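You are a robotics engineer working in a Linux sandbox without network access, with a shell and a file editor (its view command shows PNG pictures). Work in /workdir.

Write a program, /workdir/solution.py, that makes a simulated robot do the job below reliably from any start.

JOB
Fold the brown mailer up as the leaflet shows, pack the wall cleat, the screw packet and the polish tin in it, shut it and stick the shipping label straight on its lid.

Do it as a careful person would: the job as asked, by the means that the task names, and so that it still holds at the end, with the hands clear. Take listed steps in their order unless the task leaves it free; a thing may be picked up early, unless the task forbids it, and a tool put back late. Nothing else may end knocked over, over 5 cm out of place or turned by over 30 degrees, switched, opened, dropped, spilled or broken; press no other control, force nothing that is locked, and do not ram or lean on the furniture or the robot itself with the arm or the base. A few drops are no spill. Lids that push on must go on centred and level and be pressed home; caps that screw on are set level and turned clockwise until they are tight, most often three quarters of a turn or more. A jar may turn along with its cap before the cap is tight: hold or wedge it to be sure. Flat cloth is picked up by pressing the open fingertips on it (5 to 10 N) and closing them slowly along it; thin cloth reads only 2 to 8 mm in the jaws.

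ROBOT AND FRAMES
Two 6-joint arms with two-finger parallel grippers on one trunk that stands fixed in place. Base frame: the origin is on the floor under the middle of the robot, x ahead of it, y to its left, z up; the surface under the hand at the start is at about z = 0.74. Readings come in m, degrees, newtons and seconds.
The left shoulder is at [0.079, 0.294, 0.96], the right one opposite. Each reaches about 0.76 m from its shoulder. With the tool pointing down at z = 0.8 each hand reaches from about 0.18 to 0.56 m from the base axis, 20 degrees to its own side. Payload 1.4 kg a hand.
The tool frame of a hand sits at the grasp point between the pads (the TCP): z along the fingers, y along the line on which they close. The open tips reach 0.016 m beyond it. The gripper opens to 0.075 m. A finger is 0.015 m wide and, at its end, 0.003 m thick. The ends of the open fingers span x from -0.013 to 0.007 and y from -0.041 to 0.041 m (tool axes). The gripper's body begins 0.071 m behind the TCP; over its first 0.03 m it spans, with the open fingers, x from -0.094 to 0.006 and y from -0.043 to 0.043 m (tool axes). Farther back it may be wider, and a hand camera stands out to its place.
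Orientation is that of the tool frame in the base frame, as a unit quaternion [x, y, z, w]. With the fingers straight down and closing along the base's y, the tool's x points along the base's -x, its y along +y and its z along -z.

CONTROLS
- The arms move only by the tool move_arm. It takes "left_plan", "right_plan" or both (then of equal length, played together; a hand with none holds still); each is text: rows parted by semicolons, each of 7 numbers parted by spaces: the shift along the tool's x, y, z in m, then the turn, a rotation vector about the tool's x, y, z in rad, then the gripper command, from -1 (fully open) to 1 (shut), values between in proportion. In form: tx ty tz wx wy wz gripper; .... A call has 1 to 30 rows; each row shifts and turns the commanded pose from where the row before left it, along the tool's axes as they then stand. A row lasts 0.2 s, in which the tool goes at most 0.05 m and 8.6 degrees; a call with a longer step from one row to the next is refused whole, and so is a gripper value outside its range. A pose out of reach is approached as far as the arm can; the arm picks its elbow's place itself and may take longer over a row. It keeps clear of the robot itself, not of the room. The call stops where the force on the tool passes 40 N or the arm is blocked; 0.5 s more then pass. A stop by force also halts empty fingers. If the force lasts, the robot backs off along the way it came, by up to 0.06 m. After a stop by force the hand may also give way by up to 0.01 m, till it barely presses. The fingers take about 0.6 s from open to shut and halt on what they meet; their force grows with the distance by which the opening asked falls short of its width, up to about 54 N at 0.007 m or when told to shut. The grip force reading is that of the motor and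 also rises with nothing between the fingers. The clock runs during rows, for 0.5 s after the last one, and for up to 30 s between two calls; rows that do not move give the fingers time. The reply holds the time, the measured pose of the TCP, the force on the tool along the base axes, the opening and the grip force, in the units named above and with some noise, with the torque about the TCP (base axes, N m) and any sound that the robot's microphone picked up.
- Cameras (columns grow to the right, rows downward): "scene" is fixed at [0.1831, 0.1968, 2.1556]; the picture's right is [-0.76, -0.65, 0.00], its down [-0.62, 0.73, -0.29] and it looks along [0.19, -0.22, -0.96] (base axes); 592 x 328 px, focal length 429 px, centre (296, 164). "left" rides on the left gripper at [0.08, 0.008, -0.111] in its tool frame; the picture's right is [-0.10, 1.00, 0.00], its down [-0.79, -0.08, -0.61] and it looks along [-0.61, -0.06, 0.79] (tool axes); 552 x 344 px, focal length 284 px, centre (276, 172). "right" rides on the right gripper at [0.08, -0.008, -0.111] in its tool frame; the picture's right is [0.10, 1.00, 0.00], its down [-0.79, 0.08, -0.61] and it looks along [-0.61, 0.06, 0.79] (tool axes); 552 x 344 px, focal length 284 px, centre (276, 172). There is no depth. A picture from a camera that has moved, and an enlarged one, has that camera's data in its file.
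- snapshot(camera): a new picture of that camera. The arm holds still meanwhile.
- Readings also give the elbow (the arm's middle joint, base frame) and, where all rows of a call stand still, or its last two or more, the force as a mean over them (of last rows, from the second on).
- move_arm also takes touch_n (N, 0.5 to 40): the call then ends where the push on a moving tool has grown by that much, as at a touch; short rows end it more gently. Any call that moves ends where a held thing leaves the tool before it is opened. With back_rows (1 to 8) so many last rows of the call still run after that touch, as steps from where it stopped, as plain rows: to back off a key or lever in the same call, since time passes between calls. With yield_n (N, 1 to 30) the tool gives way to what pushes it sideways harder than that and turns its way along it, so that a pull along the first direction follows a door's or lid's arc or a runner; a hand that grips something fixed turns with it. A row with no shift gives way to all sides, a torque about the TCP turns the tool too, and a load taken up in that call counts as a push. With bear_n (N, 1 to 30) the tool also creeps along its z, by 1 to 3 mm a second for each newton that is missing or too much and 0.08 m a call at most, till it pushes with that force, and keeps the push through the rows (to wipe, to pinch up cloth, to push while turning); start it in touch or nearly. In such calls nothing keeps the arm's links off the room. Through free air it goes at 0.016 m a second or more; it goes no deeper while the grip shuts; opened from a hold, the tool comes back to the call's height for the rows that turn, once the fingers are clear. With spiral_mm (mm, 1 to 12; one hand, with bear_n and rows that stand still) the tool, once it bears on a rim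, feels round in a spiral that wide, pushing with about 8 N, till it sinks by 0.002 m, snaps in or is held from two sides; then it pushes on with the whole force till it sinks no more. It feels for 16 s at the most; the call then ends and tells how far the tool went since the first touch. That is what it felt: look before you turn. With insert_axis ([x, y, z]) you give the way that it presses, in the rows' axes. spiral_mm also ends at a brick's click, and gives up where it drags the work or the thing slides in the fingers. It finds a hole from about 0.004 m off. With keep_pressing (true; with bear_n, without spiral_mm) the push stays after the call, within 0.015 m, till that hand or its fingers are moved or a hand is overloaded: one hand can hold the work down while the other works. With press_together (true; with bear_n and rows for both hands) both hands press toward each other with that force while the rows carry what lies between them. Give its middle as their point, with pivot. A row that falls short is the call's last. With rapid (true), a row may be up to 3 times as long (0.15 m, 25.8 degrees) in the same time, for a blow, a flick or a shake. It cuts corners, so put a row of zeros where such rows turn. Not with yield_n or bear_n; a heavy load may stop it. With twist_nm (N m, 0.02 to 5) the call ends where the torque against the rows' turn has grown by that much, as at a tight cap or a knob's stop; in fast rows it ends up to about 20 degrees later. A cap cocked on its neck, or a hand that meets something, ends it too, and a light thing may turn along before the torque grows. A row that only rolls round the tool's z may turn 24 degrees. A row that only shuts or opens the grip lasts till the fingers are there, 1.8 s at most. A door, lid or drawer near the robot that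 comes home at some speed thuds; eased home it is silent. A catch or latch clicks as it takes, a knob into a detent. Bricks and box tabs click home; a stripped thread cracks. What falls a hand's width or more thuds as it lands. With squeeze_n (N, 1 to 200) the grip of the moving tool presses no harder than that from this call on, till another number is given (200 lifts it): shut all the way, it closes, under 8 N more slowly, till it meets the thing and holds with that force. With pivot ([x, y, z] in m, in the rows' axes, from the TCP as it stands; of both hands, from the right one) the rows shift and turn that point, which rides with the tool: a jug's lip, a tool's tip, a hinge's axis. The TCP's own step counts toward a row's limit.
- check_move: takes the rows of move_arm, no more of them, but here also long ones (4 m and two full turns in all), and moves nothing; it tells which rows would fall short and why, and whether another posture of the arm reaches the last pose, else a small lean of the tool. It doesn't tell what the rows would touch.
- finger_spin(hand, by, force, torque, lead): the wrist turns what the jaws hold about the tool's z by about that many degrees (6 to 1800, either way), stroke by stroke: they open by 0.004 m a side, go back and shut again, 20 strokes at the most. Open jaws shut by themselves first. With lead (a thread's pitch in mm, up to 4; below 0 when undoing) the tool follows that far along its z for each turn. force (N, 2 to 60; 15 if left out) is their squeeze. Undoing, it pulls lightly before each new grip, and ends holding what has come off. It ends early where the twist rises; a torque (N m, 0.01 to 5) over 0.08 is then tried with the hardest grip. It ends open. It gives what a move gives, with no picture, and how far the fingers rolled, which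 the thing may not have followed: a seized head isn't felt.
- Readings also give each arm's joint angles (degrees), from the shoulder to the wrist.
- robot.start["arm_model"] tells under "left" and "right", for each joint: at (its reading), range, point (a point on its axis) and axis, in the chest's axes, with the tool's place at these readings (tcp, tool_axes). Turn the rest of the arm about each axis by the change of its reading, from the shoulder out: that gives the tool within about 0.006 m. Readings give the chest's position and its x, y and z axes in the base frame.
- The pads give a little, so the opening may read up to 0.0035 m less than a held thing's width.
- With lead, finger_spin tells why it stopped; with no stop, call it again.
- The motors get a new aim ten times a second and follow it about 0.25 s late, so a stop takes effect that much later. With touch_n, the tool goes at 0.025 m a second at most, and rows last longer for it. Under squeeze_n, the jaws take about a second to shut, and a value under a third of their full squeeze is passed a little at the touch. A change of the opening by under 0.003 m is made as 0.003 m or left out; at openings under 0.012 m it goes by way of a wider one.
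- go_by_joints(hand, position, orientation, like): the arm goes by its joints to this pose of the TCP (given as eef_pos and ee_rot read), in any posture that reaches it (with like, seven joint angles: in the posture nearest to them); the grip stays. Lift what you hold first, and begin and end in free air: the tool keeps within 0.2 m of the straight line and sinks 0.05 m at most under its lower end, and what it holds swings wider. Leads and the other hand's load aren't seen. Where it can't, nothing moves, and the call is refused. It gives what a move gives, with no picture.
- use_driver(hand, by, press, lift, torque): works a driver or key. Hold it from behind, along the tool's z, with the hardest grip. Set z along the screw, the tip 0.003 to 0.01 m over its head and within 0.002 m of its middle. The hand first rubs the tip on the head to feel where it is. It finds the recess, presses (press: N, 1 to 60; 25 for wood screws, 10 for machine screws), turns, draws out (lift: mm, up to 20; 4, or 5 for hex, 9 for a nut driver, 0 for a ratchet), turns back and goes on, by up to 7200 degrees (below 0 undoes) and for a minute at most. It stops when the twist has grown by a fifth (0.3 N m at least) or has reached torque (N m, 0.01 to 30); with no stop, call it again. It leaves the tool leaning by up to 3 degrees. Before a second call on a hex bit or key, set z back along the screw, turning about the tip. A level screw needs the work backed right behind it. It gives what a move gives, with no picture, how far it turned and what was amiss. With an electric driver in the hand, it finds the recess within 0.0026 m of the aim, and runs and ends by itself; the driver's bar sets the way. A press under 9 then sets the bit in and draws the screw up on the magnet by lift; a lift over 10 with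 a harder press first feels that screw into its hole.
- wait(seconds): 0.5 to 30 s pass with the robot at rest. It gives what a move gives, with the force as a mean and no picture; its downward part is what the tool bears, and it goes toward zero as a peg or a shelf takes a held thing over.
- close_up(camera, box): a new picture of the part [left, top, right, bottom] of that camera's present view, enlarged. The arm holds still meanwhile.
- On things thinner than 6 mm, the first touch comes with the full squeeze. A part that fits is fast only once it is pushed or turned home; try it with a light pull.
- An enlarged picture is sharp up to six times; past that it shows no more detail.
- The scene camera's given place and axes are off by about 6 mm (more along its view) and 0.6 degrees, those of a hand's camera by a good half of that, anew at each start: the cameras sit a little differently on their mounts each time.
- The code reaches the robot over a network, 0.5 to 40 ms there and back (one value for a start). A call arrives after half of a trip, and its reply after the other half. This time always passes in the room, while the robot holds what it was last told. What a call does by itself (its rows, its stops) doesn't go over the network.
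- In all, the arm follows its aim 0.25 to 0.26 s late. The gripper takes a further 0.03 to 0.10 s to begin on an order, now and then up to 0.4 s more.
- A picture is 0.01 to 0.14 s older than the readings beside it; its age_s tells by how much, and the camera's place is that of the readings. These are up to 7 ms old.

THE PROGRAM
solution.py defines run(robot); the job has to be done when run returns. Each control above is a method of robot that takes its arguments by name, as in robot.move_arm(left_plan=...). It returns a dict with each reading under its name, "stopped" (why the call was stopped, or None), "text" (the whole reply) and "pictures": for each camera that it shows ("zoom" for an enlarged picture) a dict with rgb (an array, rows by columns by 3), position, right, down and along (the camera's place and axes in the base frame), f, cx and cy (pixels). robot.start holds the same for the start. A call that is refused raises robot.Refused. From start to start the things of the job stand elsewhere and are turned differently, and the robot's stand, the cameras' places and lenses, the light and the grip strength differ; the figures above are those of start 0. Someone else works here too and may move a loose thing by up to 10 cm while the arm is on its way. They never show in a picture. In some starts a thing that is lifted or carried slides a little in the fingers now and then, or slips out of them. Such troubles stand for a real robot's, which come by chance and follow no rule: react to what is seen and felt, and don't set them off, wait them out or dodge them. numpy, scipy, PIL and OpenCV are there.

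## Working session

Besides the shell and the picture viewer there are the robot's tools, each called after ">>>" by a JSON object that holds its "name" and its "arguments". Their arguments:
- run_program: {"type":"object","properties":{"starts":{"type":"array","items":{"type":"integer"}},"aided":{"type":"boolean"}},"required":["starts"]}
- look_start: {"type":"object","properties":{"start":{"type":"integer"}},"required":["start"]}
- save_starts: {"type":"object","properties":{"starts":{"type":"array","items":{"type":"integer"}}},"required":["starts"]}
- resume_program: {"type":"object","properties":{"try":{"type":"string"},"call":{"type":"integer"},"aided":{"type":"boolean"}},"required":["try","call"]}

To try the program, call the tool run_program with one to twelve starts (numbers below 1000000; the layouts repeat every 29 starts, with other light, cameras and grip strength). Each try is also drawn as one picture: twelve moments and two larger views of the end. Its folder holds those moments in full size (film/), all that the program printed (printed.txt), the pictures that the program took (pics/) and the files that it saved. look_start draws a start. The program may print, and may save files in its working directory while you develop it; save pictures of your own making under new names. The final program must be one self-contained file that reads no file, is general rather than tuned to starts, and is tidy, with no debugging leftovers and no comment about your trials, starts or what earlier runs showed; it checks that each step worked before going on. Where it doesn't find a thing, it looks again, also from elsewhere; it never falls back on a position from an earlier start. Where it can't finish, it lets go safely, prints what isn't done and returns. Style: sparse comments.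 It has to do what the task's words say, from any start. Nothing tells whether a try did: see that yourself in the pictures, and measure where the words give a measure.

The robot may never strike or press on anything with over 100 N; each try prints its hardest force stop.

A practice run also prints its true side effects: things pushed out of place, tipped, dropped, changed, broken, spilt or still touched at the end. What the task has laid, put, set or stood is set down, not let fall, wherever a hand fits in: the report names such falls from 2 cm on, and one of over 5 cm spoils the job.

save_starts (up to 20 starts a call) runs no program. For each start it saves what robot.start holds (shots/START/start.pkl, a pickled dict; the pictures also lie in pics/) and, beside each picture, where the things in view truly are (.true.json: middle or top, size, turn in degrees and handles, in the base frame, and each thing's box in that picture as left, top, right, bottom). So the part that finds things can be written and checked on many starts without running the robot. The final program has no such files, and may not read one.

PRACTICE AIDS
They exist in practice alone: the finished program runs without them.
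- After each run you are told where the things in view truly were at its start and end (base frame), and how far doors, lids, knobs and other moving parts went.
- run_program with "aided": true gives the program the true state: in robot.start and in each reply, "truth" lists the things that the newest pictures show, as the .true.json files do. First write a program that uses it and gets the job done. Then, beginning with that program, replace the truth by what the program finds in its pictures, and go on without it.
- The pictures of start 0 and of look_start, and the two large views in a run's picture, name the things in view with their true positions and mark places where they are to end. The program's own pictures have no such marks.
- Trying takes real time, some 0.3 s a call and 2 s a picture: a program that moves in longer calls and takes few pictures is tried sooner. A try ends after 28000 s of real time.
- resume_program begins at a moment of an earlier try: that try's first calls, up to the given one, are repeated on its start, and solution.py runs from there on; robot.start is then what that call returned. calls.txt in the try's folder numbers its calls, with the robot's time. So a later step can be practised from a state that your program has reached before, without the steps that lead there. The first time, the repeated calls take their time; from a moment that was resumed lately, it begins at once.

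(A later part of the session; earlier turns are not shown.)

```bash
cd /workdir; cat src/h_pack.py
```

```text
# ---------------------------------------------------------------- sliding, carrying and packing

SURE = 0.75  # how well a shape must fit for an item to count as found
BERTHS = {'wall cleat': (0, 36, 90, 21), 'screw packet': (-44, -14, 90, 0), 'polish tin': (38, -25, 0, 0)}
# where fingertips may bear on the flat blank (mm); on small panels far apart they turn it best
HOLDS = both_sides([(130, -100), (140, 0), (210, 0), (130, 100), (122, 205), (45, 294), (50, -100)])
PRESSES = {15: 0, 3: 0.4, 27: 0.6}  # leans of the fingers and how unwelcome each is


def following(rig, hand, points, mailer=None, presses=PRESSES):
    """The longest run of poses, all leaning alike, that sets a hand's shut fingertips on these points; and its merit."""
    points = list(itertools.takewhile(lambda point: point[0] > rig.bench.front + 0.015, points))
    best = ([], -2)
    for yaw, (lean, cost) in itertools.product((-20, -50, 10, -80), presses.items()):
        poses = [tool(leaning(SIDE[hand] * yaw, lean), point, CORNER) for point in points]
        rooms = list(itertools.takewhile(lambda room: room > 7, (rig.ease(hand, T, mailer, 0) for T in poses)))
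        merit = min(rooms + [36]) / 12 - cost if rooms else -2
        if len(rooms) / 2 + merit > len(best[0]) / 2 + best[1]:
            best = (poses[:len(rooms)], merit)
    return best


def shove(rig, paths, mailer=None):
    """Bears on what is under the fingertips at the start of their paths and draws it along."""
    strokes = {}
    for hand, path in paths.items():
        travel(rig, hand, shifted(path[0], EZ * 0.04), mailer, 0)
        extra = settle(rig, hand, shifted(path[0], EZ * 0.008), 0)
        leads = [unit(B[:3, 3] - A[:3, 3] - EZ * 0.2 * MM) * 9 * MM for A, B in zip(path, path[1:])]
        strokes[hand] = [shifted(path[0], extra)] * 5 + [shifted(T, extra * EZ + lead) for T, lead in zip(path[1:], leads)]
    rig.move({hand: stroke[:1] for hand, stroke in strokes.items()}, step=0.006, rest=1)
    dbg_note('shove', len(paths['left']), *[((apply(rig.where(h), TIP) - apply(p[0], TIP)) * 1000, rig.force(h), round(np.degrees(np.arccos(-p[0][2, 2])))) for h, p in paths.items()])
    rig.halted |= set(paths)
    rig.move(strokes, step=0.01, rest=1, bear_n=3)
    dbg_note('  end', *[((apply(rig.where(h), TIP) - apply(p[-1], TIP)) * 1000, rig.force(h)) for h, p in paths.items()], [l for l in rig.reply['text'].split('\n') if not l.startswith(('left_', 'right_', 'time', 'chest'))][:2])
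    rig.move({hand: [shifted(rig.where(hand), EZ * 0.06)] for hand in paths}, step=0.015)
    for hand in paths:
        travel(rig, hand, parked(hand), mailer, JAW)


def steer_blank(rig, route):
    """Slides the flat blank with a fingertip of each hand along as much of a route as they can follow."""
    runs = {hand: [(hold, *following(rig, hand, [apply(T, vec(*hold, 3) * MM) for T in route])) for hold in HOLDS]
            for hand in HANDS}
    best = (-np.inf, None)
    for (a, left, merit), (b, right, other) in itertools.product(*runs.values()):
        span = norm(np.subtract(a, b))
        score = min(merit, other) + min(span, 380) / 50
        if span > 200 and score + min(len(left), len(right)) / 2 > best[0]:
            stages = list(itertools.takewhile(lambda poses: apart(rig, *poses) > 30, zip(left, right)))
            if len(stages) > 1 and score + len(stages) / 2 > best[0]:
                best = (score + len(stages) / 2, stages)
                dbg_spots = (a, b)
    if best[1] is None:
        raise Trouble('the hands do not reach the blank to slide it')
    dbg_note('steer', dbg_spots, len(best[1]), len(route), route[len(best[1]) - 1][:2, 3] * 1000, heading(route[len(best[1]) - 1]))
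    shove(rig, dict(zip(HANDS, zip(*best[1]))))


def draw_blank(rig, mailer, place):
    """Slides the blank by both ears of its raised back wall."""
    sides = [Side(rig, mailer, hand) for hand in HANDS]
    for side in sides:
        far = norm((side.at(100, 60, 0) - rig.arm[side.hand].base)[:2])
        pinch_ear(side, mailer.angles['back'], (22, 38), np.interp(far, (0.41, 0.51), (0, 32)))
    slide(rig, mailer, place, *HANDS)
    for side in sides:
        let_go(side)
    rig.move({hand: [parked(hand)] for hand in HANDS})


def between(start, end):
    count = 3 + int(norm(gap(start, end) * (1, 1, 0, 0, 0, 0.1)) / 0.015)
    return [blend(start, end, t) for t in np.linspace(0, 1, count)]


def push_box(rig, mailer, place):
    """Clamps the shut box between the fingertips of both hands and slides it to a place."""
    def clamp(*stages, **options):
        def on(side, u, z, force=0):
            T = side.tip(side.facing(18, 28 if side.hand == 'right' else 8), u, 0, z)
            return rig.arm[side.hand].pushing(T, side.mailer.way(-side.s * force, 0)), 0

        rig.move({hand: [on(Side(rig, Mailer(at), hand), *stage) for at, *stage in stages] for hand in HANDS}, **options)
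        dbg_note('clamp', *[(tipat(rig, Mailer(stages[-1][0]), h), rig.force(h)) for h in HANDS])

    start = mailer.place
    clamp((start, 150, 110), (start, 125, 38), rest=1)
    clamp((start, 108, 38), (start, 108, 38, 7), step=0.006, rest=2)
    clamp(*[(at, 108, 38, 7) for at in between(start, place)], step=0.01, swing=3, rest=2)
    clamp((place, 125, 38), (place, 150, 110), step=0.015)
    rig.move({hand: [(parked(hand), JAW)] for hand in HANDS})


def move_box(rig, mailer, place):
    side = Side(rig, mailer, 'right')
    grip_wall(side)
    slide(rig, mailer, place, 'right')
    let_go(side, 0.04, 0.085)
    side.go(parked('right'))


def locate_items(rig, names, mailer):
    """Finds items from above or with the left hand's camera, which moves on while one stays hidden."""
    bench, missing = rig.bench, list(names)
    for aside in (vec(0, 0, 0), vec(-0.01, -0.14, 0.01), vec(0.07, 0.04, 0), vec(-0.06, 0.02, 0)):
        travel(rig, 'left', shifted(parked('left'), aside), mailer, JAW)
        views = [rig.look('left'), rig.look('scene')]
        for name in list(missing):
            place, fit = max((find_item(view, name, bench) for view in views), key=lambda found: found[1])
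            dbg_item(rig, name, place, fit)
            if fit > SURE:
                if norm(place[:3, 3] - bench.sightings.get(name, 0)) > 0.006:  # else a closer look may know better
                    bench.items[name], bench.sightings[name] = place, place[:3, 3]
                missing.remove(name)
        if not missing:
            return
    raise Trouble(f'the {missing[0]} is not to be seen')


def look_closely(rig, name, T, mailer):
    """Looks at an item from above a pose of the left hand, and tells whether it showed."""
    place = rig.bench.items[name]
    views = [shifted(T, EZ * 0.07 + T[:3, 0] * back) for back in (0.025, 0, -0.025)]
    travel(rig, 'left', max(views, key=lambda view: min(rig.arm['left'].room(view), 2)), mailer, JAW)
    seen, fit = find_item(rig.look('left'), name, rig.bench)
    dbg_item(rig, name, seen, fit)
    if fit > SURE:
        rig.bench.items[name] = seen
        if norm(seen[:3, 3] - place[:3, 3]) > 0.015:
            raise Trouble(f'the {name} is no longer where it was')
    return fit > SURE


def lower_round(rig, name, T, jaw):
    """Brings the open fingers down round an item, stepping aside where one lands on it; returns their shift from T."""
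    extra = settle(rig, 'left', shifted(T, EZ * 0.022), jaw, 3 * MM)
    for _ in range(3):
        for height in (12, 7, 3):
            rig.go('left', shifted(T, extra + EZ * height * MM), step=0.006, rest=2)
            dbg_note('  lower', height, (apply(rig.where('left'), TIP) - apply(T, TIP)) * 1000, rig.force('left'), np.cross(T[:3, 1], EZ) @ rig.reply['left_ft_torque'])
            if rig.force('left')[2] > 12:
                break
        else:
            return extra
        blocked = np.sign(np.cross(T[:3, 1], EZ) @ rig.reply['left_ft_torque'])
        rig.go('left', shifted(T, extra + EZ * 0.022), step=0.01)
        extra = extra + T[:3, 1] * blocked * 6 * MM
        rig.go('left', shifted(T, extra + EZ * 0.022), rest=1)
    raise Trouble(f'the fingers do not get down round the {name}')


def pick(rig, name, T, mailer):
    """Grips an item with the left hand, whose pose T is set right by a last look and returned."""
    width, before = ITEMS[name][0] * MM, rig.bench.items[name]
    if not look_closely(rig, name, T, mailer):
        raise Trouble(f'the {name} does not show from close by')
    place, ground = rig.bench.items[name], Ground(others(rig.bench, name) + lying(mailer))
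    twist = 0 if name == 'polish tin' else wrap(heading(place) - heading(before), 180)
    T = tool(turn(EZ, twist) @ T[:3, :3], place[:3, 3] + EZ * MM)
    jaw = min(width + next((play for play in (0.03, 0.025) if grasp_room(rig, name, T, mailer, ground, play) > 20), 0.02), JAW)
    extra = lower_round(rig, name, T, jaw)
    for roll in (0, 4, -4):  # a finger that is off the table slides up the cleat's bevel
        bear_down(rig, {'left': about(apply(T, TIP), T[:3, 0], roll) @ T}, {'left': extra}, 3.5)
        dbg_note('low', (apply(rig.where('left'), TIP) - apply(T, TIP)) * 1000, rig.force('left'))
        if apply(rig.where('left'), TIP)[2] > TABLE + 0.006:
            raise Trouble(f'the fingers do not get down round the {name}')
        rig.go('left', (rig.goal('left'), 0), rest=6, squeeze_n=30)
        dbg_note('held', rig.width('left') * 1000)
        if not is_held(rig, name):
            break
        if rig.width('left') > width - 3 * MM:
            rig.laden = True
            return T
        rig.go('left', (rig.goal('left'), jaw), rest=3)
    raise Trouble(f'the {name} is not firmly in the fingers')


def is_held(rig, name):
    return rig.grip['left'] == 1 and -8 < rig.width('left') / MM - ITEMS[name][0] < 3


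def set_down(rig, name, T, mailer):
    travel(rig, 'left', shifted(T, EZ * 0.035), mailer)
    extra = settle(rig, 'left', shifted(T, EZ * 0.012), 0, 3 * MM)
    rig.go('left', shifted(T, extra + EZ * 2 * MM), step=0.005, rest=1)
    dbg_note('set', (apply(rig.where('left'), TIP) - apply(T, TIP)) * 1000, rig.force('left'))
    rig.laden = False
    rig.go('left', (rig.goal('left'), ITEMS[name][0] * MM + 0.016), rest=3, squeeze_n=200)
    rig.go('left', shifted(T, extra + EZ * 0.06), step=0.015)


def carry(rig, name, grasp, mailer, goal=None):
    """Takes an item to a place on the table or, with no place given, into the box; failing that, back."""
    T = pick(rig, name, grasp[0], mailer)
    try:
        rig.go('left', shifted(T, EZ * 0.01), shifted(T, EZ * 0.035), step=0.012)
        if goal is None:
            put_in(rig, mailer, name, grasp[1])
        else:
            set_down(rig, name, tool(leaning(heading(goal) - 90, grasp[1]), goal[:3, 3] + EZ * MM), mailer)
    except Trouble:
        if is_held(rig, name):
            rig.go('left', shifted(rig.where('left'), EZ * (0.03 if goal is not None else 0.09)), step=0.015)
            set_down(rig, name, T, mailer)
        raise


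def rearrange(rig, mailer, name, grasp, goal):
    """Carries an item to a place or, with no grasp, drags it by some shifts."""
    dbg_note('stage', name, goal[:2, 3] * 1000 if grasp else goal[-1] * 1000)
    if grasp:
        return carry(rig, name, grasp, mailer, goal)
    spots = [vec(0, share * ITEMS[name][1] * MM, THICK) for share in (0, -0.3, 0.3, -0.38, 0.38)]

    def plan(shifts):
        return [following(rig, 'left', apply(rig.bench.items[name], spot) + shifts, mailer, PRESSES | {39: 1.4}) for spot in spots]

    for T in [T for path, _ in plan([np.zeros(3)]) for T in path][:1]:
        look_closely(rig, name, T, mailer)
    runs = plan([np.zeros(3), *goal])
    path = runs[int(np.argmax([len(path) + merit - 100 * norm(spot[:2]) if len(path) > 1 else -np.inf
                               for (path, merit), spot in zip(runs, spots)]))][0]
    if len(path) < 2:
        raise Trouble(f'the left hand does not reach the {name}')
    shove(rig, {'left': path}, mailer)


def put_in(rig, mailer, name, lean):
    x, y, yaw, tilt = BERTHS[name]
    level = mailer.place[:3, :3] @ leaning(90 - yaw, lean)
    R = turn(mailer.way(1, 0), tilt) @ level
    width = ITEMS[name][0]

    def raised(z):
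        return tool(R, mailer.at(x, y - z * np.tan(np.radians(tilt)), 3 + z + width / 2 * sind(tilt)))

    gate, rim = tool(level, mailer.at(-250, -20, 120)), shifted(raised(105), mailer.way(-70, -10) * MM)
    travel(rig, 'left', gate, mailer)
    rig.go('left', rim, raised(95), step=0.03, rest=1)
    extra = settle(rig, 'left', raised(28), 0)
    rig.go('left', shifted(raised(2), extra), step=0.007, rest=1)
    dbg_note('down', tipat(rig, mailer, 'left'), rig.force('left'), extra * 1000, rig.width('left') * 1000)
    rig.laden = False
    rig.go('left', (shifted(raised(2), extra), (width + 6 + tilt / 4) * MM), rest=3, squeeze_n=200)
    rig.go('left', shifted(raised(25), extra), step=0.01)
    rig.go('left', raised(95), rim, gate, step=0.03)
    travel(rig, 'left', parked('left'), mailer, JAW)


def share_in_box(view, mailer, name):
    """How much of an item's face the camera sees on the box's floor."""
    step = 2 * MM
    floor = apply(mailer.place, grid((-0.095, -0.062), (0.095, 0.062), step, THICK))
    area = cv2.contourArea(np.float32(item_outline(name)[:, :2]))
    return view.sample(np.float32(item_mask(view, name)), view.project(floor), 0).sum() * step ** 2 / area


def is_packed(rig, mailer, name):
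    share = share_in_box(rig.zoom(rim_points(mailer)[RIM_PANEL == 0], 0.04), mailer, name)
    dbg_note('in box', name, round(share, 2))
    return share > 0.3
```

```bash
cd /workdir; for s in 330 345 325; do echo == $s; sed -n 1,200p runs/093_start$s/log.txt | cut -c1-260 | awk 'NR<=34' ; done
```

```text
== 330
[5] survey 0.58 221
[7] sight left 188
[9] sight left 92
[11] sight left 138
[13] sight left 206
[15] sight left 179
[17] sight left 157
[19] sight left 139
[21] sight left 196
[24] sight right 172
[26] sight right 118
[28] sight right 153
[30] sight right 164
[32] sight right 183
[34] sight right 170
[36] sight right 136
[38] sight right 192
[40] seen [490.6 -73.1] 62.4 0.49 | (490 -72 62 0) 
[40] calib [8, 8] 0.61 [ 0.3 -0.1  0.2  3.3  1.6 -1.4] [-0.1 -0.   0.1 -0.8  0.4  0.7] [-0.7  2.1  0.8] [ 0.9 -2.  -0.7] [ 1.2  1.4  3.9  2.7  1.6 -7.3]
[45] label 0.28 [ 281. -276.  815.] [ 277.  -240.9  815. ] -89.6 [-0.   0.1] [0.428, -0.39, 0.815]
[50] label 1.00 [ 416. -384.  815.] [ 427.  -395.   815.7] -63.7 [-0.1  3.1] [0.428, -0.39, 0.815]
CK 1 51 t 58.6
[54]    cleat 0.92 [377.5 351.6] 88 | [380. 352. 748.] 88.0
[54]   packet 0.92 [513.2 239.2] 74 | [516. 238. 748.] -106.0
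[54]   sh tin 0.91 [409.1 249.6] 93 | [411. 249. 748.] 123.0
[55] seen [490.5 -73.1] 62.4 0.53 | (490 -72 62 0) 
[55] stage wall cleat [240. -60.   0.]
Looking again, as the left hand does not reach the wall cleat
[58]    cleat 0.92 [377.6 351.3] 88 | [380. 352. 748.] 88.0
[58]   packet 0.91 [513.1 238.9] 75 | [516. 238. 748.] -106.0
[58]   sh tin 0.90 [408.7 249.4] 93 | [411. 249. 748.] 123.0
[59] seen [490.5 -73.1] 62.4 0.52 | (490 -72 62 0) 
[59] stage wall cleat [240. -60.   0.]
Looking again, as the left hand does not reach the wall cleat
== 345
[5] survey 0.90 422
[7] sight left 215
[9] sight left 146
[11] sight left 162
[13] sight left 213
[15] sight left 193
[17] sight left 162
[19] sight left 152
[21] sight left 191
[24] sight right 206
[26] sight right 160
[28] sight right 138
[30] sight right 177
[32] sight right 179
[34] sight right 159
[36] sight right 132
[38] sight right 207
[40] seen [357.8  16.6] -86.5 0.92 | (359 16 -86 0) 
[40] calib [8, 8] 0.77 [-0.5 -0.   0.1  1.1 -2.4 -3.4] [-0.4  0.3  0.2  2.9 -1.7  3.4] [ 0.  -0.8 -0.2] [-0.   1.3  0.2] [ 1.9  2.4 18.4 -6.3 -0.7  2.2]
[45] label 0.29 [ 428. -387.  815.] [ 468.7 -366.2  815.2] -87.9 [0.2 0.7] [0.333, -0.376, 0.815]
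[50] label 1.00 [ 326. -378.  815.] [ 329.1 -381.   814. ] -87.8 [4.7 4.6] [0.333, -0.376, 0.815]
CK 1 51 t 60.9
[54]    cleat 0.93 [363.4 356.7] 8 | [365. 352. 748.] -171.0
[54]   packet 0.92 [616.4 248.2] 175 | [623. 243. 748.] -5.0
[54]   sh tin 0.87 [714.9 242.2] -5 | [714. 242. 748.] -8.0
[55] seen [357.8  16.6] -86.5 0.92 | (359 16 -86 0) 
[55] stage screw packet [-60.   0.   0.]
[57]   packet 0.96 [631.  218.6] 176 | [633. 213. 748.] -3.0
Looking again, as the screw packet is no longer where it was
[63]    cleat 0.93 [361.5 358.3] 9 | [365. 352. 748.] -171.0
[63]   packet 0.92 [645.3 177.4] 179 | [645. 177. 748.] 0.00
[63]   sh tin 0.86 [714.7 242.8] 91 | [714. 242. 748.] -8.0
[64] seen [357.8  16.6] -86.5 0.93 | (359 16 -86 0) 
[64] stage screw packet [-80.  80.   0.]
== 325
[5] survey 0.90 409
[7] sight left 268
[9] sight left 106
[11] sight left 136
[13] sight left 210
[15] sight left 221
[17] sight left 228
[19] sight left 153
[21] sight left 261
[24] sight right 261
[26] sight right 124
[28] sight right 170
[30] sight right 225
[32] sight right 203
[34] sight right 216
[36] sight right 191
[38] sight right 277
[40] seen [437.6 -43.1] -122.7 0.89 | (439 -43 -123 0) 
[40] calib [8, 8] 0.69 [-0.6  0.1  0.  -2.9 -1.6  0.6] [-0.5 -0.1  0.2 -1.  -3.   1.5] [ 0.1 -1.8 -0.2] [-0.4  0.9 -0.1] [-3.4 -1.6  2.5  8.3 -2.9  1.2]
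[45] label 1.00 [ 562. -454.  815.] [ 558.5 -463.9  814.7] -115.5 [-7.9 13.7] [0.56, -0.459, 0.815]
CK 1 46 t 57.8
[49]    cleat 0.94 [383.  262.5] 147 | [388. 258. 748.] 148.0
[49]   packet 0.93 [684.9  80.5] 176 | [686.  80. 748.] -4.0
[49]   sh tin 0.91 [571.3 243.8] 85 | [572. 244. 748.] -33.0
[50] seen [437.6 -43.1] -122.7 0.90 | (439 -43 -123 0) 
[50] stage wall cleat [380. 307.]
[52]    cleat 0.94 [388.2 260.1] 147 | [388. 258. 748.] 148.0
[54]   lower 12 [ 0.5 -0.5 12.2] [-1.4  0.2  1.7] 0.05
[55]   lower 7 [ 0.9 -0.5  6.6] [-0.8  0.1  2.2] 0.08
[56]   lower 3 [ 1.8 -0.6  3.8] [-0.4 -0.2  2.1] 0.02
[58] low [ 1.4 -0.   1.3] [ 2.4 -3.2  8.1]
[59] held 43.0
[63] set [-1.1  2.4  1.4] [-0.7  0.7  1.4]
[68]    cleat 0.94 [376.5 311. ] 91 | [381. 306. 748.] 91.0
```

```bash
cd /workdir; cat src/k_job.py; cat src/e_rig.py
```

```text
# ---------------------------------------------------------------- the job

def is_at(mailer, place, slack=1):
    d = gap(mailer.place, place)
    return norm(d[:2]) < 0.012 * slack and abs(np.degrees(d[5])) < 3.5 * slack


class Job:
    def __init__(self, robot):
        self.rig = Rig(robot)
        self.mailer = self.stations = None
        self.clicks, self.raised = 0, set()

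    def see(self, angles=None, *free):
        self.mailer = observe(self.rig, self.mailer.folded(angles or {}), *free)

    def attempt(self, move, *args):
        """Makes a move; if it goes wrong the hands come home, so that what has come of it can be seen."""
        try:
            move(self.rig, *args)
            return True
        except Trouble as trouble:
            print(f'Looking again, as {trouble}')
            free_hands(self.rig, self.mailer)
            return False
        finally:
            self.rig.anchor()

    def stays(self, name, angle, move, *args):
        """Folds a panel and looks whether it stays near an angle."""
        felt = self.attempt(move, self.mailer, *args)
        self.see({name: angle} if felt else {}, name)
        return 0.72 < self.mailer.angles[name] / angle < 1.45

    def crease(self, name, *args):
        if not any(self.stays(name, *args) for _ in range(3)):
            raise Trouble(f'the {name} does not stay folded')

    def pinch_flat(self, name, move, hand, carrier):
        """Folds a panel that is hard to see edge on; the jaws' width tells whether it lay flat on its carrier."""
        for _ in range(4):
            felt = self.attempt(move, self.mailer, hand)
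            self.see({name: 92} if felt else {}, *carrier)
            if felt:
                return
        raise Trouble(f'the {name} does not get folded')

    def bring(self, place, slack):
        for _ in range(3):
            if not is_at(self.mailer, place, slack):
                self.attempt(draw_blank, self.mailer, place)
                self.see({}, 'back')

    def place_box(self, place):
        for _ in range(3):
            if not is_at(self.mailer, place, 2):
                self.attempt(move_box, self.mailer, place)
                self.see({}, 'lid')

    def look_round(self):
        rig = self.rig
        views = [View(rig.robot.start['pictures']['scene'], rig.gain['scene'])]
        rig.move({hand: [(parked(hand), JAW)] for hand in HANDS}, rest=1)
        views.append(rig.look('scene'))
        rig.bench = Bench(views)
        for _ in range(3):
            self.mailer, agrees = calibrate(rig)
            if agrees:
                break
        else:
            raise Trouble('the cameras and the arms do not agree')
        for view in views:
            view.T = rig.scene.T
        rig.bench = Bench(views)
        locate_label(rig, self.mailer)
        travel(rig, 'right', parked('right'))
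        self.stations = Stations(rig.bench)

    def lay_out(self):
        rig, stations = self.rig, self.stations
        for count in range(24):
            locate_items(rig, ITEMS, self.mailer)
            self.see()
            route = blank_route(rig.bench, self.mailer.place, stations.flat)
            box = Mailer(stations.packing, FORMED)
            move = Staging(rig, self.mailer, box, route, (stations.flat, stations.folding)).next_move()
            if move:
                self.attempt(rearrange, self.mailer, *move)
            elif is_at(self.mailer, stations.flat, 1.2 + count / 20):
                return
            else:
                self.attempt(steer_blank, route[:10])
        raise Trouble('the flat mailer does not get to where it can be folded')

    def fold_back(self):
        for hand in HANDS:
            self.crease(f'{hand} back ear', 92, crease_back_ear, hand)
        self.crease('back', 45, crease_back_wall, self.stations.folding)

    def fold_front(self):
        for count, (slack, push) in enumerate(((1, 9), (1, 13), (0.6, 11), (0.6, 13), (0.6, 15))):
            self.bring(self.stations.folding, slack)
            overhang = self.rig.bench.front - self.mailer.at(0, -134.3)[0]
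            if overhang < (0.035 if count % 2 else 0.002) and self.attempt(ease_front_wall, self.mailer):
                self.see({'front': 25}, 'front', 'back')
                push = 0
            if self.stays('front', 85, crease_front_wall, push * (self.mailer.angles['front'] < 20)):
                break
        else:
            raise Trouble('the front wall does not stay folded')
        self.mailer.angles['front'] = 85
        for hand in HANDS:
            self.pinch_flat(f'{hand} front ear', crease_front_ear, hand, ())

    def side(self, hand):
        return Side(self.rig, self.mailer, hand)

    def hold_back_upright(self):
        """The side wall latches only over an ear that stands square."""
        side, taken = self.side('right'), self.mailer.angles['back']
        pitch, asked, missing = max(taken - 50, -4), taken, 90.5 - taken
        pinch_ear(side, taken, (36, 38), pitch)
        for _ in range(3):
            swing_back_wall(side, taken, asked, asked + missing, (36, 38), pitch)
            self.see({'back': 88}, 'back')
            asked, missing = asked + missing, np.clip(88.5 - self.mailer.angles['back'], -4, 4)
            if abs(missing) < 1.5:
                return
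        if abs(missing) > 3.5:
            raise Trouble('the back wall does not stand square')

    def latched(self):
        """The hands whose walls are home; each wall has two tabs that click."""
        return HANDS[:(self.rig.clicks - self.clicks + 1) // 2]

    def roll_wall(self, hand):
        self.raised.add(hand)
        if self.mailer.angles[f'{hand} outer']:
            straddle_wall(self.side(hand))
        else:
            roll_side_wall(self.rig, self.mailer, hand)
        latch_wall(self.side(hand), lambda: hand in self.latched())
        self.mailer.angles |= side_wall(hand)
        let_go(self.side(OTHER[hand]))
        withdraw(self.rig, OTHER[hand])

    def roll_walls(self, rig):
        """Rolls the side walls that are not latched yet; one hand steadies the box while the other works."""
        if self.latched():
            grip_wall(self.side('left'))
        else:
            self.hold_back_upright()
            self.roll_wall('left')
        slide(rig, self.mailer, self.stations.last_wall, 'left')
        self.see({'back': 89, 'front': 88})
        self.roll_wall('right')
        slide(rig, self.mailer, self.stations.packing, 'right')
        let_go(self.side('right'), 0.04, 0.085)
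        rig.go('right', parked('right'))

    def fold_sides(self):
        self.clicks = self.rig.clicks
        for _ in range(6):
            if not self.raised:
                self.bring(self.stations.first_wall, 1.1)
            self.attempt(self.roll_walls)
            if self.latched() == HANDS:
                self.see(FORMED, 'lid')
                return self.place_box(self.stations.packing)
            self.see(side_wall('left') | {'back': 86} if self.latched() else {}, 'back')
            hand = HANDS[len(self.latched())]
            rolled = is_rolled(self.side(hand))
            self.see(side_wall(hand, rolled) | {'back': 86 if rolled or self.latched() else 45}, 'back')
        raise Trouble('the side walls do not get rolled in')

    def pack(self):
        rig, loose = self.rig, list(ITEMS)
        for _ in range(12):
            locate_items(rig, loose, self.mailer)
            name = loose[0]
            grasp = best_grasp(rig, name, rig.bench.items[name], self.mailer, LEANS[name])
            move = None if grasp else Staging(rig, self.mailer, self.mailer).next_move()
            if grasp:
                self.attempt(carry, name, grasp, self.mailer)
            elif move:
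                self.attempt(rearrange, self.mailer, *move)
            else:
                raise Trouble(f'the {name} is out of reach')
            self.see({}, 'lid')
            if is_packed(rig, self.mailer, name):
                del loose[0], rig.bench.items[name]
            if not loose:
                return
        raise Trouble(f'the {loose[0]} does not get into the box')

    def fold_lid(self):
        for hand, place in zip(HANDS, (self.stations.left_wing, self.stations.shutting)):
            self.place_box(place)
            self.pinch_flat(f'{hand} wing', crease_wing, hand, ['lid'])
        for _ in range(3):
            if self.attempt(crease_tuck, self.mailer):
                return self.see({'lid': -12, 'tuck': 84}, 'lid')
            self.see({}, 'lid')
        raise Trouble('the tuck does not get folded')

    def shut(self):
        is_shut(self.rig, self.mailer)
        for _ in range(4):
            place, felt = self.mailer.place, self.attempt(shut_lid, self.mailer)
            self.see({'lid': 91 if felt else 35, 'back': 91, 'tuck': 90})
            if felt and is_at(self.mailer, place, 1.5) and is_shut(self.rig, self.mailer):
                return
        raise Trouble('the lid does not stay shut')

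    def label(self):
        rig, tried = self.rig, []
        for _ in range(9):
            label = locate_label(rig, self.mailer)
            pinch, take, lay, spot, place = plan_label(rig, label, self.mailer.place, tried)
            dbg_note('plan', pinch.roll, pinch.lean, take, lay, heading(spot), place[:2, 3] * 1000, heading(place))
            if not is_at(self.mailer, place, 1.5):
                self.attempt(push_box, self.mailer, place)
                self.see()
                continue
            tried.append((pinch.roll, pinch.lean, take))
            if self.attempt(take_label, label, pinch, take):
                self.see()
                frame = self.mailer.place @ spot
                aim = aim_label(rig, pinch, lay, frame)
                if aim is not None or on_feeder(rig, label[:3, 3], self.mailer)[1] < 0.7:
                    break
                rig.go('right', (rig.goal('right'), JAW), rest=2)
        else:
            raise Trouble('the label does not come off its feeder')
        self.attempt(lay_label, pinch, lay, frame, frame if aim is None else aim)
        spots = [(x * way, y) for y, way in ((33, 1), (0, -1), (-36, 1)) for x in (-30, 0, 30)]
        if not any(self.attempt(press_lid, self.mailer, spots) for _ in range(2)):
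            raise Trouble('the label does not get pressed down')
        self.see()
        frame = self.mailer.place @ spot
        stuck, share = fit_label([rig.zoom(apply(frame, flat(rectangle(LABEL))), 0.03)], frame,
                                 vec(0.012, 0.012, 0.0005, 0.002, 0.002, 0.08), (14, 8, 4, 2, 1.5))
        dbg_note('stuck', round(share, 2), gap(frame, stuck)[:3] * 1000, np.degrees(gap(frame, stuck)[3:]))
        if share < 0.5 or abs(np.degrees(gap(frame, stuck)[5])) > 5:
            raise Trouble('the label does not lie straight on the lid')


STEPS = (Job.look_round, Job.lay_out, Job.fold_back, Job.fold_front, Job.fold_sides, Job.pack, Job.fold_lid, Job.shut, Job.label)

# ---------------------------------------------------------------- moving

DOWN = axes(-EZ, -EX)


def leaning(yaw, lean):
    """Hand axes with the fingers leaning toward a heading, closing level and across it."""
    return turn(EZ, yaw) @ turn(EY, -lean) @ DOWN


def grip_for(width):
    return float(np.clip(1 - 2 * width / JAW, -1, 1))


class Rig:
    """The robot in calibrated coordinates."""

    def __init__(self, robot):
        self.robot, self.reply = robot, robot.start
        self.arm = {hand: Arm(hand, robot.start) for hand in HANDS}
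        self.aim = {hand: self.read(hand) for hand in HANDS}
        self.grip = dict.fromkeys(HANDS, -1.0)
        self.bench, self.laden, self.clicks, self.halted = None, False, 0, set()
        pictures = robot.start['pictures']
        self.gain = {camera: balance(picture['rgb']) for camera, picture in pictures.items()}
        self.scene = View(pictures['scene'])
        for hand in HANDS:
            self.arm[hand].camera = inv(self.read(hand)) @ View(pictures[hand]).given

    def call(self, control, **arguments):
        reply = getattr(self.robot, control)(**arguments)
        self.clicks += reply['text'].count('click')
        return reply

    def read(self, hand):
        return pose(Rotation.from_quat(self.reply[hand + '_ee_rot']).as_matrix(), self.reply[hand + '_eef_pos'])

    def where(self, hand):
        return self.arm[hand].to_true(self.read(hand))

    def goal(self, hand):
        return self.arm[hand].to_true(self.aim[hand])

    def force(self, hand):
        return np.array(self.reply.get(hand + '_mean force', self.reply[hand + '_contact_force']))

    def width(self, hand):
        return self.reply[hand + '_grip_width']

    def ease(self, hand, T, mailer=None, jaw=JAW, spare=0):
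        """The least of a hand's room to the things about it (mm; they may come nearer by spare) and to its joints' ends."""
        arm = self.arm[hand]
        centres, radii = arm.spheres(T, jaw)
        radii = radii - (np.linalg.norm(centres - T[:3, 3], axis=1) < 0.025 + jaw / 2) * 8 * MM
        trunk = np.maximum(centres[:, 0] - 0.162, centres[:, 2] - 0.862)
        rooms = [(trunk - radii).min(), (centres[:, 2] - radii - TABLE)[2 * len(FINGER):].min()]
        rooms += [thing.clearance(centres, radii) + spare * MM for thing in (mailer, self.bench) if thing]
        return min(min(rooms) / MM, 3 * arm.room(T))

    def move(self, paths, step=0.04, swing=7.5, rest=0, **options):
        """Plays lists of poses, or of (pose, jaw width), one list for each hand."""
        tracks = {hand: [] for hand in paths}
        last = {hand: self.goal(hand) for hand in paths}
        for k in range(max(map(len, paths.values()))):
            legs, count = {}, 1
            for hand, path in paths.items():
                target = path[min(k, len(path) - 1)]
                if isinstance(target, tuple):
                    target, self.grip[hand] = target[0], grip_for(target[1])
                d = gap(last[hand], target)
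                count = max(count, int(np.ceil(max(norm(d[:3]) / step, np.degrees(norm(d[3:])) / swing) - 1e-3)))
                legs[hand] = target
            for hand, target in legs.items():
                arm = self.arm[hand]
                tracks[hand] += [(arm.to_read(arm.eased(blend(last[hand], target, (i + 1) / count))), self.grip[hand])
                                 for i in range(count)]
                last[hand] = target
        for track in tracks.values():
            track += track[-1:] * rest
        self.play(tracks, **options)

    def play(self, tracks, **options):
        while any(tracks.values()):
            plans, aim = {}, dict(self.aim)
            for hand, track in tracks.items():
                rows = []
                for target, grip in track[:30]:
                    d = gap(aim[hand], target)
                    d *= min(1, 0.0495 / (norm(d[:3]) + 1e-9), 0.149 / (norm(d[3:]) + 1e-9))
                    rows.append(' '.join(f'{v:.6f}' for v in (*d, grip)))
                    aim[hand] = aim[hand] @ nudge(d)
                plans[hand + '_plan'] = ';'.join(rows)
            try:
                self.reply = self.call('move_arm', **plans, **options)
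            except self.robot.Refused as refusal:
                raise Trouble(f'a move was refused: {refusal}') from None
            self.aim, done, stopped, text = aim, 30, self.reply['stopped'], self.reply['text']
            if stopped or 'out of reach' in text:
                self.aim |= {hand: self.read(hand) for hand in tracks}
                self.halted |= set(tracks)
                slipped = re.search(r'row (\d+).*left the tool', stopped or '')
                short = re.search(r'out of reach.*?row (\d+).*short by ([\d.]+) m and ([\d.]+)', text)
                if slipped and not self.laden:
                    done = int(slipped[1])
                elif short and not stopped and float(short[2]) < 0.013 and float(short[3]) < 8:
                    done = int(short[1])
                else:
                    raise Trouble(stopped or 'a pose was out of reach')
            for track in tracks.values():
                del track[:done]

    def anchor(self):
        """After a stop the commanded pose is known only roughly; a move by the joints sets it anew."""
        for hand in sorted(self.halted):
            T = self.aim[hand]
            try:
                self.reply = self.call('go_by_joints', hand=hand, like=list(self.reply[hand + '_joint angles']),
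                                       position=T[:3, 3].tolist(), orientation=Rotation.from_matrix(T[:3, :3]).as_quat().tolist())
            except self.robot.Refused:
                continue
            self.halted.remove(hand)

    def go(self, hand, *path, **options):
        self.move({hand: list(path)}, **options)

    def pause(self, seconds):
        self.reply = self.call('wait', seconds=seconds)

    def look(self, camera, box=None):
        if box is None:
            picture = self.call('snapshot', camera=camera)['pictures'][camera]
        else:
            picture = self.call('close_up', camera=camera, box=[int(v) for v in box])['pictures']['zoom']
        if self.gain[camera] is None:
            self.gain[camera] = balance(picture['rgb'])
        view = View(picture, self.gain[camera])
        if camera == 'scene':
            view.T = self.scene.T
        else:
            arm = self.arm[camera]
            view.read = view.given @ inv(arm.camera)
            view.hand = arm.to_true(view.read)
            view.T = view.hand @ arm.camera @ arm.mount
        return view

    def zoom(self, points, margin=0.02):
        """An enlarged picture of the scene camera that holds these points."""
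        pixels = self.scene.project(points)
        pad = margin * self.scene.f / norm(np.mean(points, 0) - self.scene.T[:3, 3])
        size = self.scene.size
        half = size / 2 * np.clip(((np.ptp(pixels, axis=0) + 2 * pad) / size).max(), 1 / 6, 1)
        middle = np.clip((pixels.min(0) + pixels.max(0)) / 2, half, size - half)
        return self.look('scene', np.r_[middle - half, middle + half])


def parked(hand):
    return tool(turn(EZ, SIDE[hand] * 5) @ DOWN, (0.27, SIDE[hand] * 0.32, 0.96))


def apart(rig, left, right):
    """The room between the two arms at these poses (mm)."""
    (a, r), (b, s) = rig.arm['left'].spheres(left, 0), rig.arm['right'].spheres(right, 0.01)
    return (np.linalg.norm(a[:, None] - b, axis=2) - r[:, None] - s).min() / MM


def settle(rig, hand, T, jaw, tolerance=2 * MM, extra=(0, 0, 0)):
    """Brings the fingertips to T; returns the shift that makes up for the joints' sag."""
    extra = vec(*extra)
    for _ in range(3):
        rig.go(hand, (shifted(T, extra), jaw), step=0.015, rest=1)
        short = apply(T, TIP) - apply(rig.where(hand), TIP)
        if norm(short) < tolerance:
            break
        extra += 0.8 * short
    return extra


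def bear_down(rig, poses, extra, force):
    """Sets hands down at poses on a surface and lowers their shifts until each one bears on it."""
    rig.move({hand: [shifted(T, extra[hand])] for hand, T in poses.items()}, step=0.006)
    for _ in range(5):
        rig.move({hand: [shifted(rig.arm[hand].pushing(T, -EZ * force, CORNER), extra[hand])] for hand, T in poses.items()},
                 step=0.005, rest=2)
        light = [hand for hand in poses if rig.force(hand)[2] < force + 1.5]
        if not light:
            break
        for hand in light:
            extra[hand] = extra[hand] - EZ * 1.5 * MM


def travel(rig, hand, target, mailer=None, jaw=None):
    """Goes to a pose by the roomiest of a few ways, turning as the joints would."""
    arm, start = rig.arm[hand], rig.goal(hand)
    a, b, shift = arm.inverse(start)[0], arm.inverse(target)[0], target[:3, 3] - start[:3, 3]
    shares = np.linspace(0, 1, 3 + int(max(norm(shift) / 0.03, np.degrees(np.abs(b - a)).max() / 6.5)))[1:]
    line = [pose(arm.forward(a + t * (b - a))[:3, :3], start[:3, 3] + t * shift) for t in shares[:-1]]
    other, best = {OTHER[hand]: rig.goal(OTHER[hand])}, (-np.inf, None)
    for z, (x, y) in itertools.product((0, 0.05), ((0, 0), (0, 0.05), (-0.05, 0.1), (-0.08, 0), (0.05, 0))):
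        way = [shifted(T, np.sin(np.pi * t) * vec(x, arm.side * y, z)) for T, t in zip(line, shares)]
        least = min(min(rig.ease(hand, T, mailer), apart(rig, **other, **{hand: T})) for T in way)
        if least > best[0] + 3:
            best = (least, way)
        if least > 30:
            break
    dbg_travel(hand, best[0])
    rig.go(hand, *[T if jaw is None else (T, jaw) for T in best[1] + [target]], rest=1)


def free_hands(rig, mailer):
    """Opens the fingers a little, backs them out of whatever they were at and brings the hands home."""
    rig.laden = False
    for hand in HANDS:
        for way in (-rig.where(hand)[:3, 2] * 0.06, EZ * 0.06, EZ * 0.1):
            T = rig.where(hand)
            if norm(T[:3, 3] - parked(hand)[:3, 3]) < 0.02:
                break
            try:
                rig.go(hand, (T, min(rig.width(hand) + 0.014, JAW)), rest=2, squeeze_n=200)
                T = shifted(T, way)
                rig.go(hand, T, shifted(T, EZ * max(TABLE + 0.13 - T[2, 3], 0)), step=0.012)
                travel(rig, hand, parked(hand), mailer, JAW)
            except Trouble:
                continue


def observe(rig, mailer, *free):
    """Looks where the mailer lies now and how the named panels stand."""
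    def fit(guess):
        view = rig.zoom(np.vstack([rim_points(guess), rim_points(guess.folded(dict.fromkeys(free[:1], 0)))]))
        seen, share = refit([view], guess, free)
        for name in free:
            angle = fold_angle(view, seen, name, range(-100, 51, 5) if name == 'lid' else range(-30, 131, 5))
            if abs(angle - seen.angles[name]) > 20:
                other = refit([view], seen.folded({name: angle}), free)
                seen, share = other if other[1] > share - 0.04 else (seen, share)
        return seen, share

    seen, share = fit(mailer)
    if share < 0.45:
        guess, _ = find_mailer(rig.look('scene'), mailer, range(-87, 88, 3))
        seen, share = max((seen, share), fit(guess), key=lambda found: found[1])
    dbg_seen(rig, seen, share, free)
    if share < 0.17:
        raise Trouble('the mailer does not look as it should')
    return seen
```

```bash
cd /workdir; for s in 345 325; do echo == $s; sed -n 35,200p runs/093_start$s/log.txt | cut -c1-260 | grep -v "cleat 0\.\|lower" | awk 'NR<=30' ; done; echo; echo == 327; grep -v "sight\|cleat 0\.\|packet 0\.\|tin 0\.\|lower" runs/093_start327/log.txt | cut -c1-260 | head -50
```

```text
== 345
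[66]   packet 0.98 [646.9 175.2] 179 | [645. 177. 748.] 0.00
[70] shove 7 [ 0.5 -0.7  0.9] [-0.8  0.6  2.4] 39
[71]   end [27.4 -6.   0.1] [ 5.3 -1.6  3.9] ["left joints allow a turn about the tool's z of: [110.0, -130.0]"]
[77]   packet 0.90 [580.8 255. ] 0 | [588. 248. 748.] -1.00
[77]   sh tin 0.86 [714.7 242.8] 91 | [714. 242. 748.] -8.0
[78] seen [357.8  16.6] -86.5 0.92 | (359 16 -86 0) 
[78] stage screw packet [-40.   0.   0.]
[80]   packet 0.96 [587.3 248.5] 179 | [588. 248. 748.] -1.00
[84] shove 3 [1.2 0.1 0.8] [0.5 0.3 3. ] 15
[85]   end [15.  -1.2 -1.3] [6.9 0.  7.8] ["left joints allow a turn about the tool's z of: [110.0, -130.0]"]
[91]   packet 0.91 [550.4 255.4] 178 | [556. 248. 748.] -1.00
[91]   sh tin 0.86 [714.7 242.9] 91 | [714. 242. 748.] -8.0
[92] seen [357.8  16.6] -86.5 0.93 | (359 16 -86 0) 
[92] stage polish tin [-60.   0.   0.]
Looking again, as the left hand does not reach the polish tin
[95]   packet 0.92 [555.9 247.7] 179 | [556. 248. 748.] -1.00
[95]   sh tin 0.86 [714.7 242.9] 91 | [714. 242. 748.] -8.0
[96] seen [357.8  16.6] -86.5 0.92 | (359 16 -86 0) 
[96] stage polish tin [-60.   0.   0.]
Looking again, as the left hand does not reach the polish tin
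[99]   packet 0.91 [556.6 248. ] 180 | [556. 248. 748.] -1.00
[99]   sh tin 0.85 [714.6 243. ] 96 | [714. 242. 748.] -8.0
[100] seen [357.8  16.6] -86.5 0.92 | (359 16 -86 0) 
[100] stage polish tin [-60.   0.   0.]
Looking again, as the left hand does not reach the polish tin
[103]   packet 0.91 [550.  255.2] 178 | [556. 248. 748.] -1.00
[103]   sh tin 0.86 [714.7 242.9] 91 | [714. 242. 748.] -8.0
[104] seen [357.8  16.6] -86.5 0.92 | (359 16 -86 0) 
[104] stage polish tin [-60.   0.   0.]
Looking again, as the left hand does not reach the polish tin
== 325
[68]   packet 0.93 [685.   80.5] 176 | [686.  80. 748.] -4.0
[68]   sh tin 0.91 [571.1 243.7] 84 | [572. 244. 748.] -33.0
[69] seen [437.6 -43. ] -122.7 0.89 | (439 -43 -123 0) 
[69] stage polish tin [490. 297.]
[71]   sh tin 0.94 [570.8 244.5] 81 | [572. 244. 748.] -33.0
[78] low [-0.5  0.3 -0.9] [3.7 1.8 8.5]
[79] held 51.0
[83] set [-0.   0.1  3.4] [ 0.8 -1.   2.2]
[88]   packet 0.93 [685.   80.5] 176 | [686.  80. 748.] -4.0
[88]   sh tin 0.88 [487.2 298.2] 91 | [492. 293. 748.] -19.0
[89] seen [437.6 -43.1] -122.7 0.89 | (439 -43 -123 0) 
[89] stage screw packet [-120.  180.    0.]
Looking again, as the left hand does not reach the screw packet
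[92]   packet 0.92 [684.9  80.5] 176 | [686.  80. 748.] -4.0
[92]   sh tin 0.88 [487.3 298.1] 96 | [492. 293. 748.] -19.0
[93] seen [437.6 -43. ] -122.7 0.90 | (439 -43 -123 0) 
[93] stage screw packet [-120.  180.    0.]
Looking again, as the left hand does not reach the screw packet
[96]   packet 0.92 [685.   80.5] 176 | [686.  80. 748.] -4.0
[96]   sh tin 0.88 [487.1 298.2] 96 | [492. 293. 748.] -19.0
[97] seen [437.6 -43. ] -122.7 0.90 | (439 -43 -123 0) 
[97] stage screw packet [-120.  180.    0.]
Looking again, as the left hand does not reach the screw packet
[100]   packet 0.93 [685.   80.6] 176 | [686.  80. 748.] -4.0
[100]   sh tin 0.88 [487.  298.1] 99 | [492. 293. 748.] -19.0
[101] seen [437.6 -43.1] -122.7 0.89 | (439 -43 -123 0) 
[101] stage screw packet [-120.  180.    0.]
Looking again, as the left hand does not reach the screw packet
[104]   packet 0.93 [684.8  80.5] 176 | [686.  80. 748.] -4.0
[104]   sh tin 0.88 [487.2 298. ] 95 | [492. 293. 748.] -19.0

== 327
[5] survey 0.87 363
[40] seen [542.   27.1] 130.7 0.80 | (543 27 131 0) 
[40] calib [8, 8] 0.66 [-0.2  0.1  0.1 -3.2 -0.4 -1.1] [-0.2 -0.   0.2 -0.2 -0.4 -2.4] [-0.   0.9 -0.4] [ 0.2 -1.1 -0.5] [-2.  -0.1  0.1  1.7  3.8 -3.5]
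[45] label 0.99 [ 538. -392.  815.] [ 534.1 -396.5  816.2] -74.6 [-3.4  1.5] [0.537, -0.392, 0.815]
CK 1 46 t 56.6
[50] seen [542.1  27.3] 130.7 0.82 | (543 27 131 0) 
[50] stage screw packet [-60.  40.   0.]
[56] shove 4 [-0.2 -0.   0.5] [-2.4  0.5  1.9] 39
[57]   end [24.1 -5.3 -1.1] [ 5.3 -1.9  3.5] ["left joints allow a turn about the tool's z of: [100.0, -130.0]"]
[64] seen [542.  27.] 130.7 0.81 | (543 27 131 0) 
[64] stage wall cleat [380. 357.]
[72] low [-1.9 -0.1  0.5] [-0.3 -2.2 10.2]
[73] held 43.2
[74] tight travel left 19.8
[78] set [-0.5  0.7  2.4] [ 0.4 -1.2  1.8]
[84] seen [542.1  27.2] 130.7 0.80 | (543 27 131 0) 
[84] stage screw packet [580. 357.]
[92] low [-2.6 -0.4  1.1] [-3.1 -1.5  7.1]
[93] held 47.8
[97] set [-3.2 -0.1  3.4] [-2.9 -0.4  1.6]
[103] seen [542.  27.] 130.7 0.81 | (543 27 131 0) 
[103] steer 50 -100 -45 294 10 10 [411.3  40. ] -179.3
[110] shove 10 [0.3 0.2 0.2] [-1.9  0.5  3. ] 27 [1.1 0.6 0.5] [0.1 1.  2.2] 15
[112]   end [ 71.7 -15.2  -4.5] [ 7.4  3.8 16.3] [ 5.6 -3.  -2.7] [-6.3 -3.   3.7] ["left joints allow a turn about the tool's z of: [130.0, -110.0]", "right joints allow a turn about the tool's z of: [130.0, -110.0]"]
[123] seen [458.3  18.7] 154.6 0.65 | (459 19 155 0) 
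[123] steer -50 -100 -45 294 10 10 [387.   34.6] -155.4
[130] shove 10 [ 0.7 -0.   1.5] [-0.6  0.6  3.7] 15 [ 0.5  0.3 -0.4] [-1.2  0.1  1.8] 15
[132]   end [25.5 -8.3 -1.2] [ 5.5 -1.   8. ] [12.2  5.4 -3.9] [-7.6 -1.7  1.6] ["left joints allow a turn about the tool's z of: [130.0, -110.0]", "right joints allow a turn about the tool's z of: [130.0, -110.0]"]
[143] seen [388.2  41.4] 164.2 0.57 | (388 41 164 0) 
[143] steer -50 -100 -45 294 10 10 [379.9  30.7] -147.7
[150] shove 10 [0.5 0.5 0.3] [-0.2  0.6  2.7] 15 [ 0.8 -0.7 -0. ] [0.4 0.1 2.3] 15
[152]   end [29.7 -8.7 -1. ] [7.3 1.4 9. ] [ 5.4 -1.8 -4.5] [-9.7 -4.9  4.4] ["left joints allow a turn about the tool's z of: [130.0, -110.0]", "right joints allow a turn about the tool's z of: [120.0, -110.0]"]
[161] seen [343.5  43.7] 170.5 0.52 | (344 43 170 0) 
[161] steer -50 -100 -45 294 10 10 [391.7  36.5] -160.2
[168] shove 10 [ 0.1 -0.4  0.3] [0.6 0.4 0.8] 15 [-0.7 -0.  -0.4] [-1.  -0.6  2.1] 15
[170]   end [29.4 -8.4 -0.9] [ 6.5 -0.5  5.9] [-2.7 -4.4 -4.9] [-8.2 -4.3  5.5] ["left joints allow a turn about the tool's z of: [130.0, -110.0]", "right joints allow a turn about the tool's z of: [130.0, -110.0]"]
[179] seen [334.9  44.4] 174.9 0.51 | (335 44 175 0) 
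[179] steer -50 -100 -45 294 10 10 [428.8  38.5] -167.3
[187] shove 10 [-0.4 -0.7  0.5] [-0.3 -0.1  2.9] 15 [ 1.5 -0.2  0.7] [-0.3  0.2  2.2] 15
[188]   end [24.4 -7.3 -1.2] [ 6.6 -0.9  5.9] [-2.1 -2.7 -4.9] [-5.2 -0.6  4.3] ["left joints allow a turn about the tool's z of: [120.0, -120.0]", "right joints allow a turn about the tool's z of: [130.0, -110.0]"]
[197] seen [334.4  46.3] 176.0 0.52 | (335 46 176 0) 
[197] steer -50 -100 -45 294 10 10 [427.8  38.3] -166.4
[204] shove 10 [-0.1  0.1 -0. ] [0.1 0.3 2.6] 15 [ 0.  -0.2  0.8] [-0.5 -1.3  3.4] 15
[205]   end [24.4 -7.7 -1. ] [ 6.7 -1.3  6.5] [ 7.8  1.6 -2.4] [-4.1 -1.   1. ] ["left joints allow a turn about the tool's z of: [120.0, -120.0]", "right joints allow a turn about the tool's z of: [130.0, -110.0]"]
[214] seen [334.5  49.1] 175.6 0.52 | (335 49 176 0) 
[214] steer -50 -100 -45 294 10 10 [428.2  38.4] -166.7
[221] shove 10 [ 0.6 -0.4  0.8] [-0.8  0.5  1.9] 15 [0.7 0.3 0.1] [0.1 0.  2.4] 15
[222]   end [24.5 -7.4 -1.3] [7.5 0.  6. ] [-0.1 -3.1 -5. ] [-9.6 -3.3  5.5] ["left joints allow a turn about the tool's z of: [120.0, -120.0]", "right joints allow a turn about the tool's z of: [130.0, -110.0]"]
[231] seen [333.8  50. ] 176.7 0.52 | (334 50 177 0) 
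[231] steer -50 -100 -45 294 10 10 [427.3  38.2] -165.8
```

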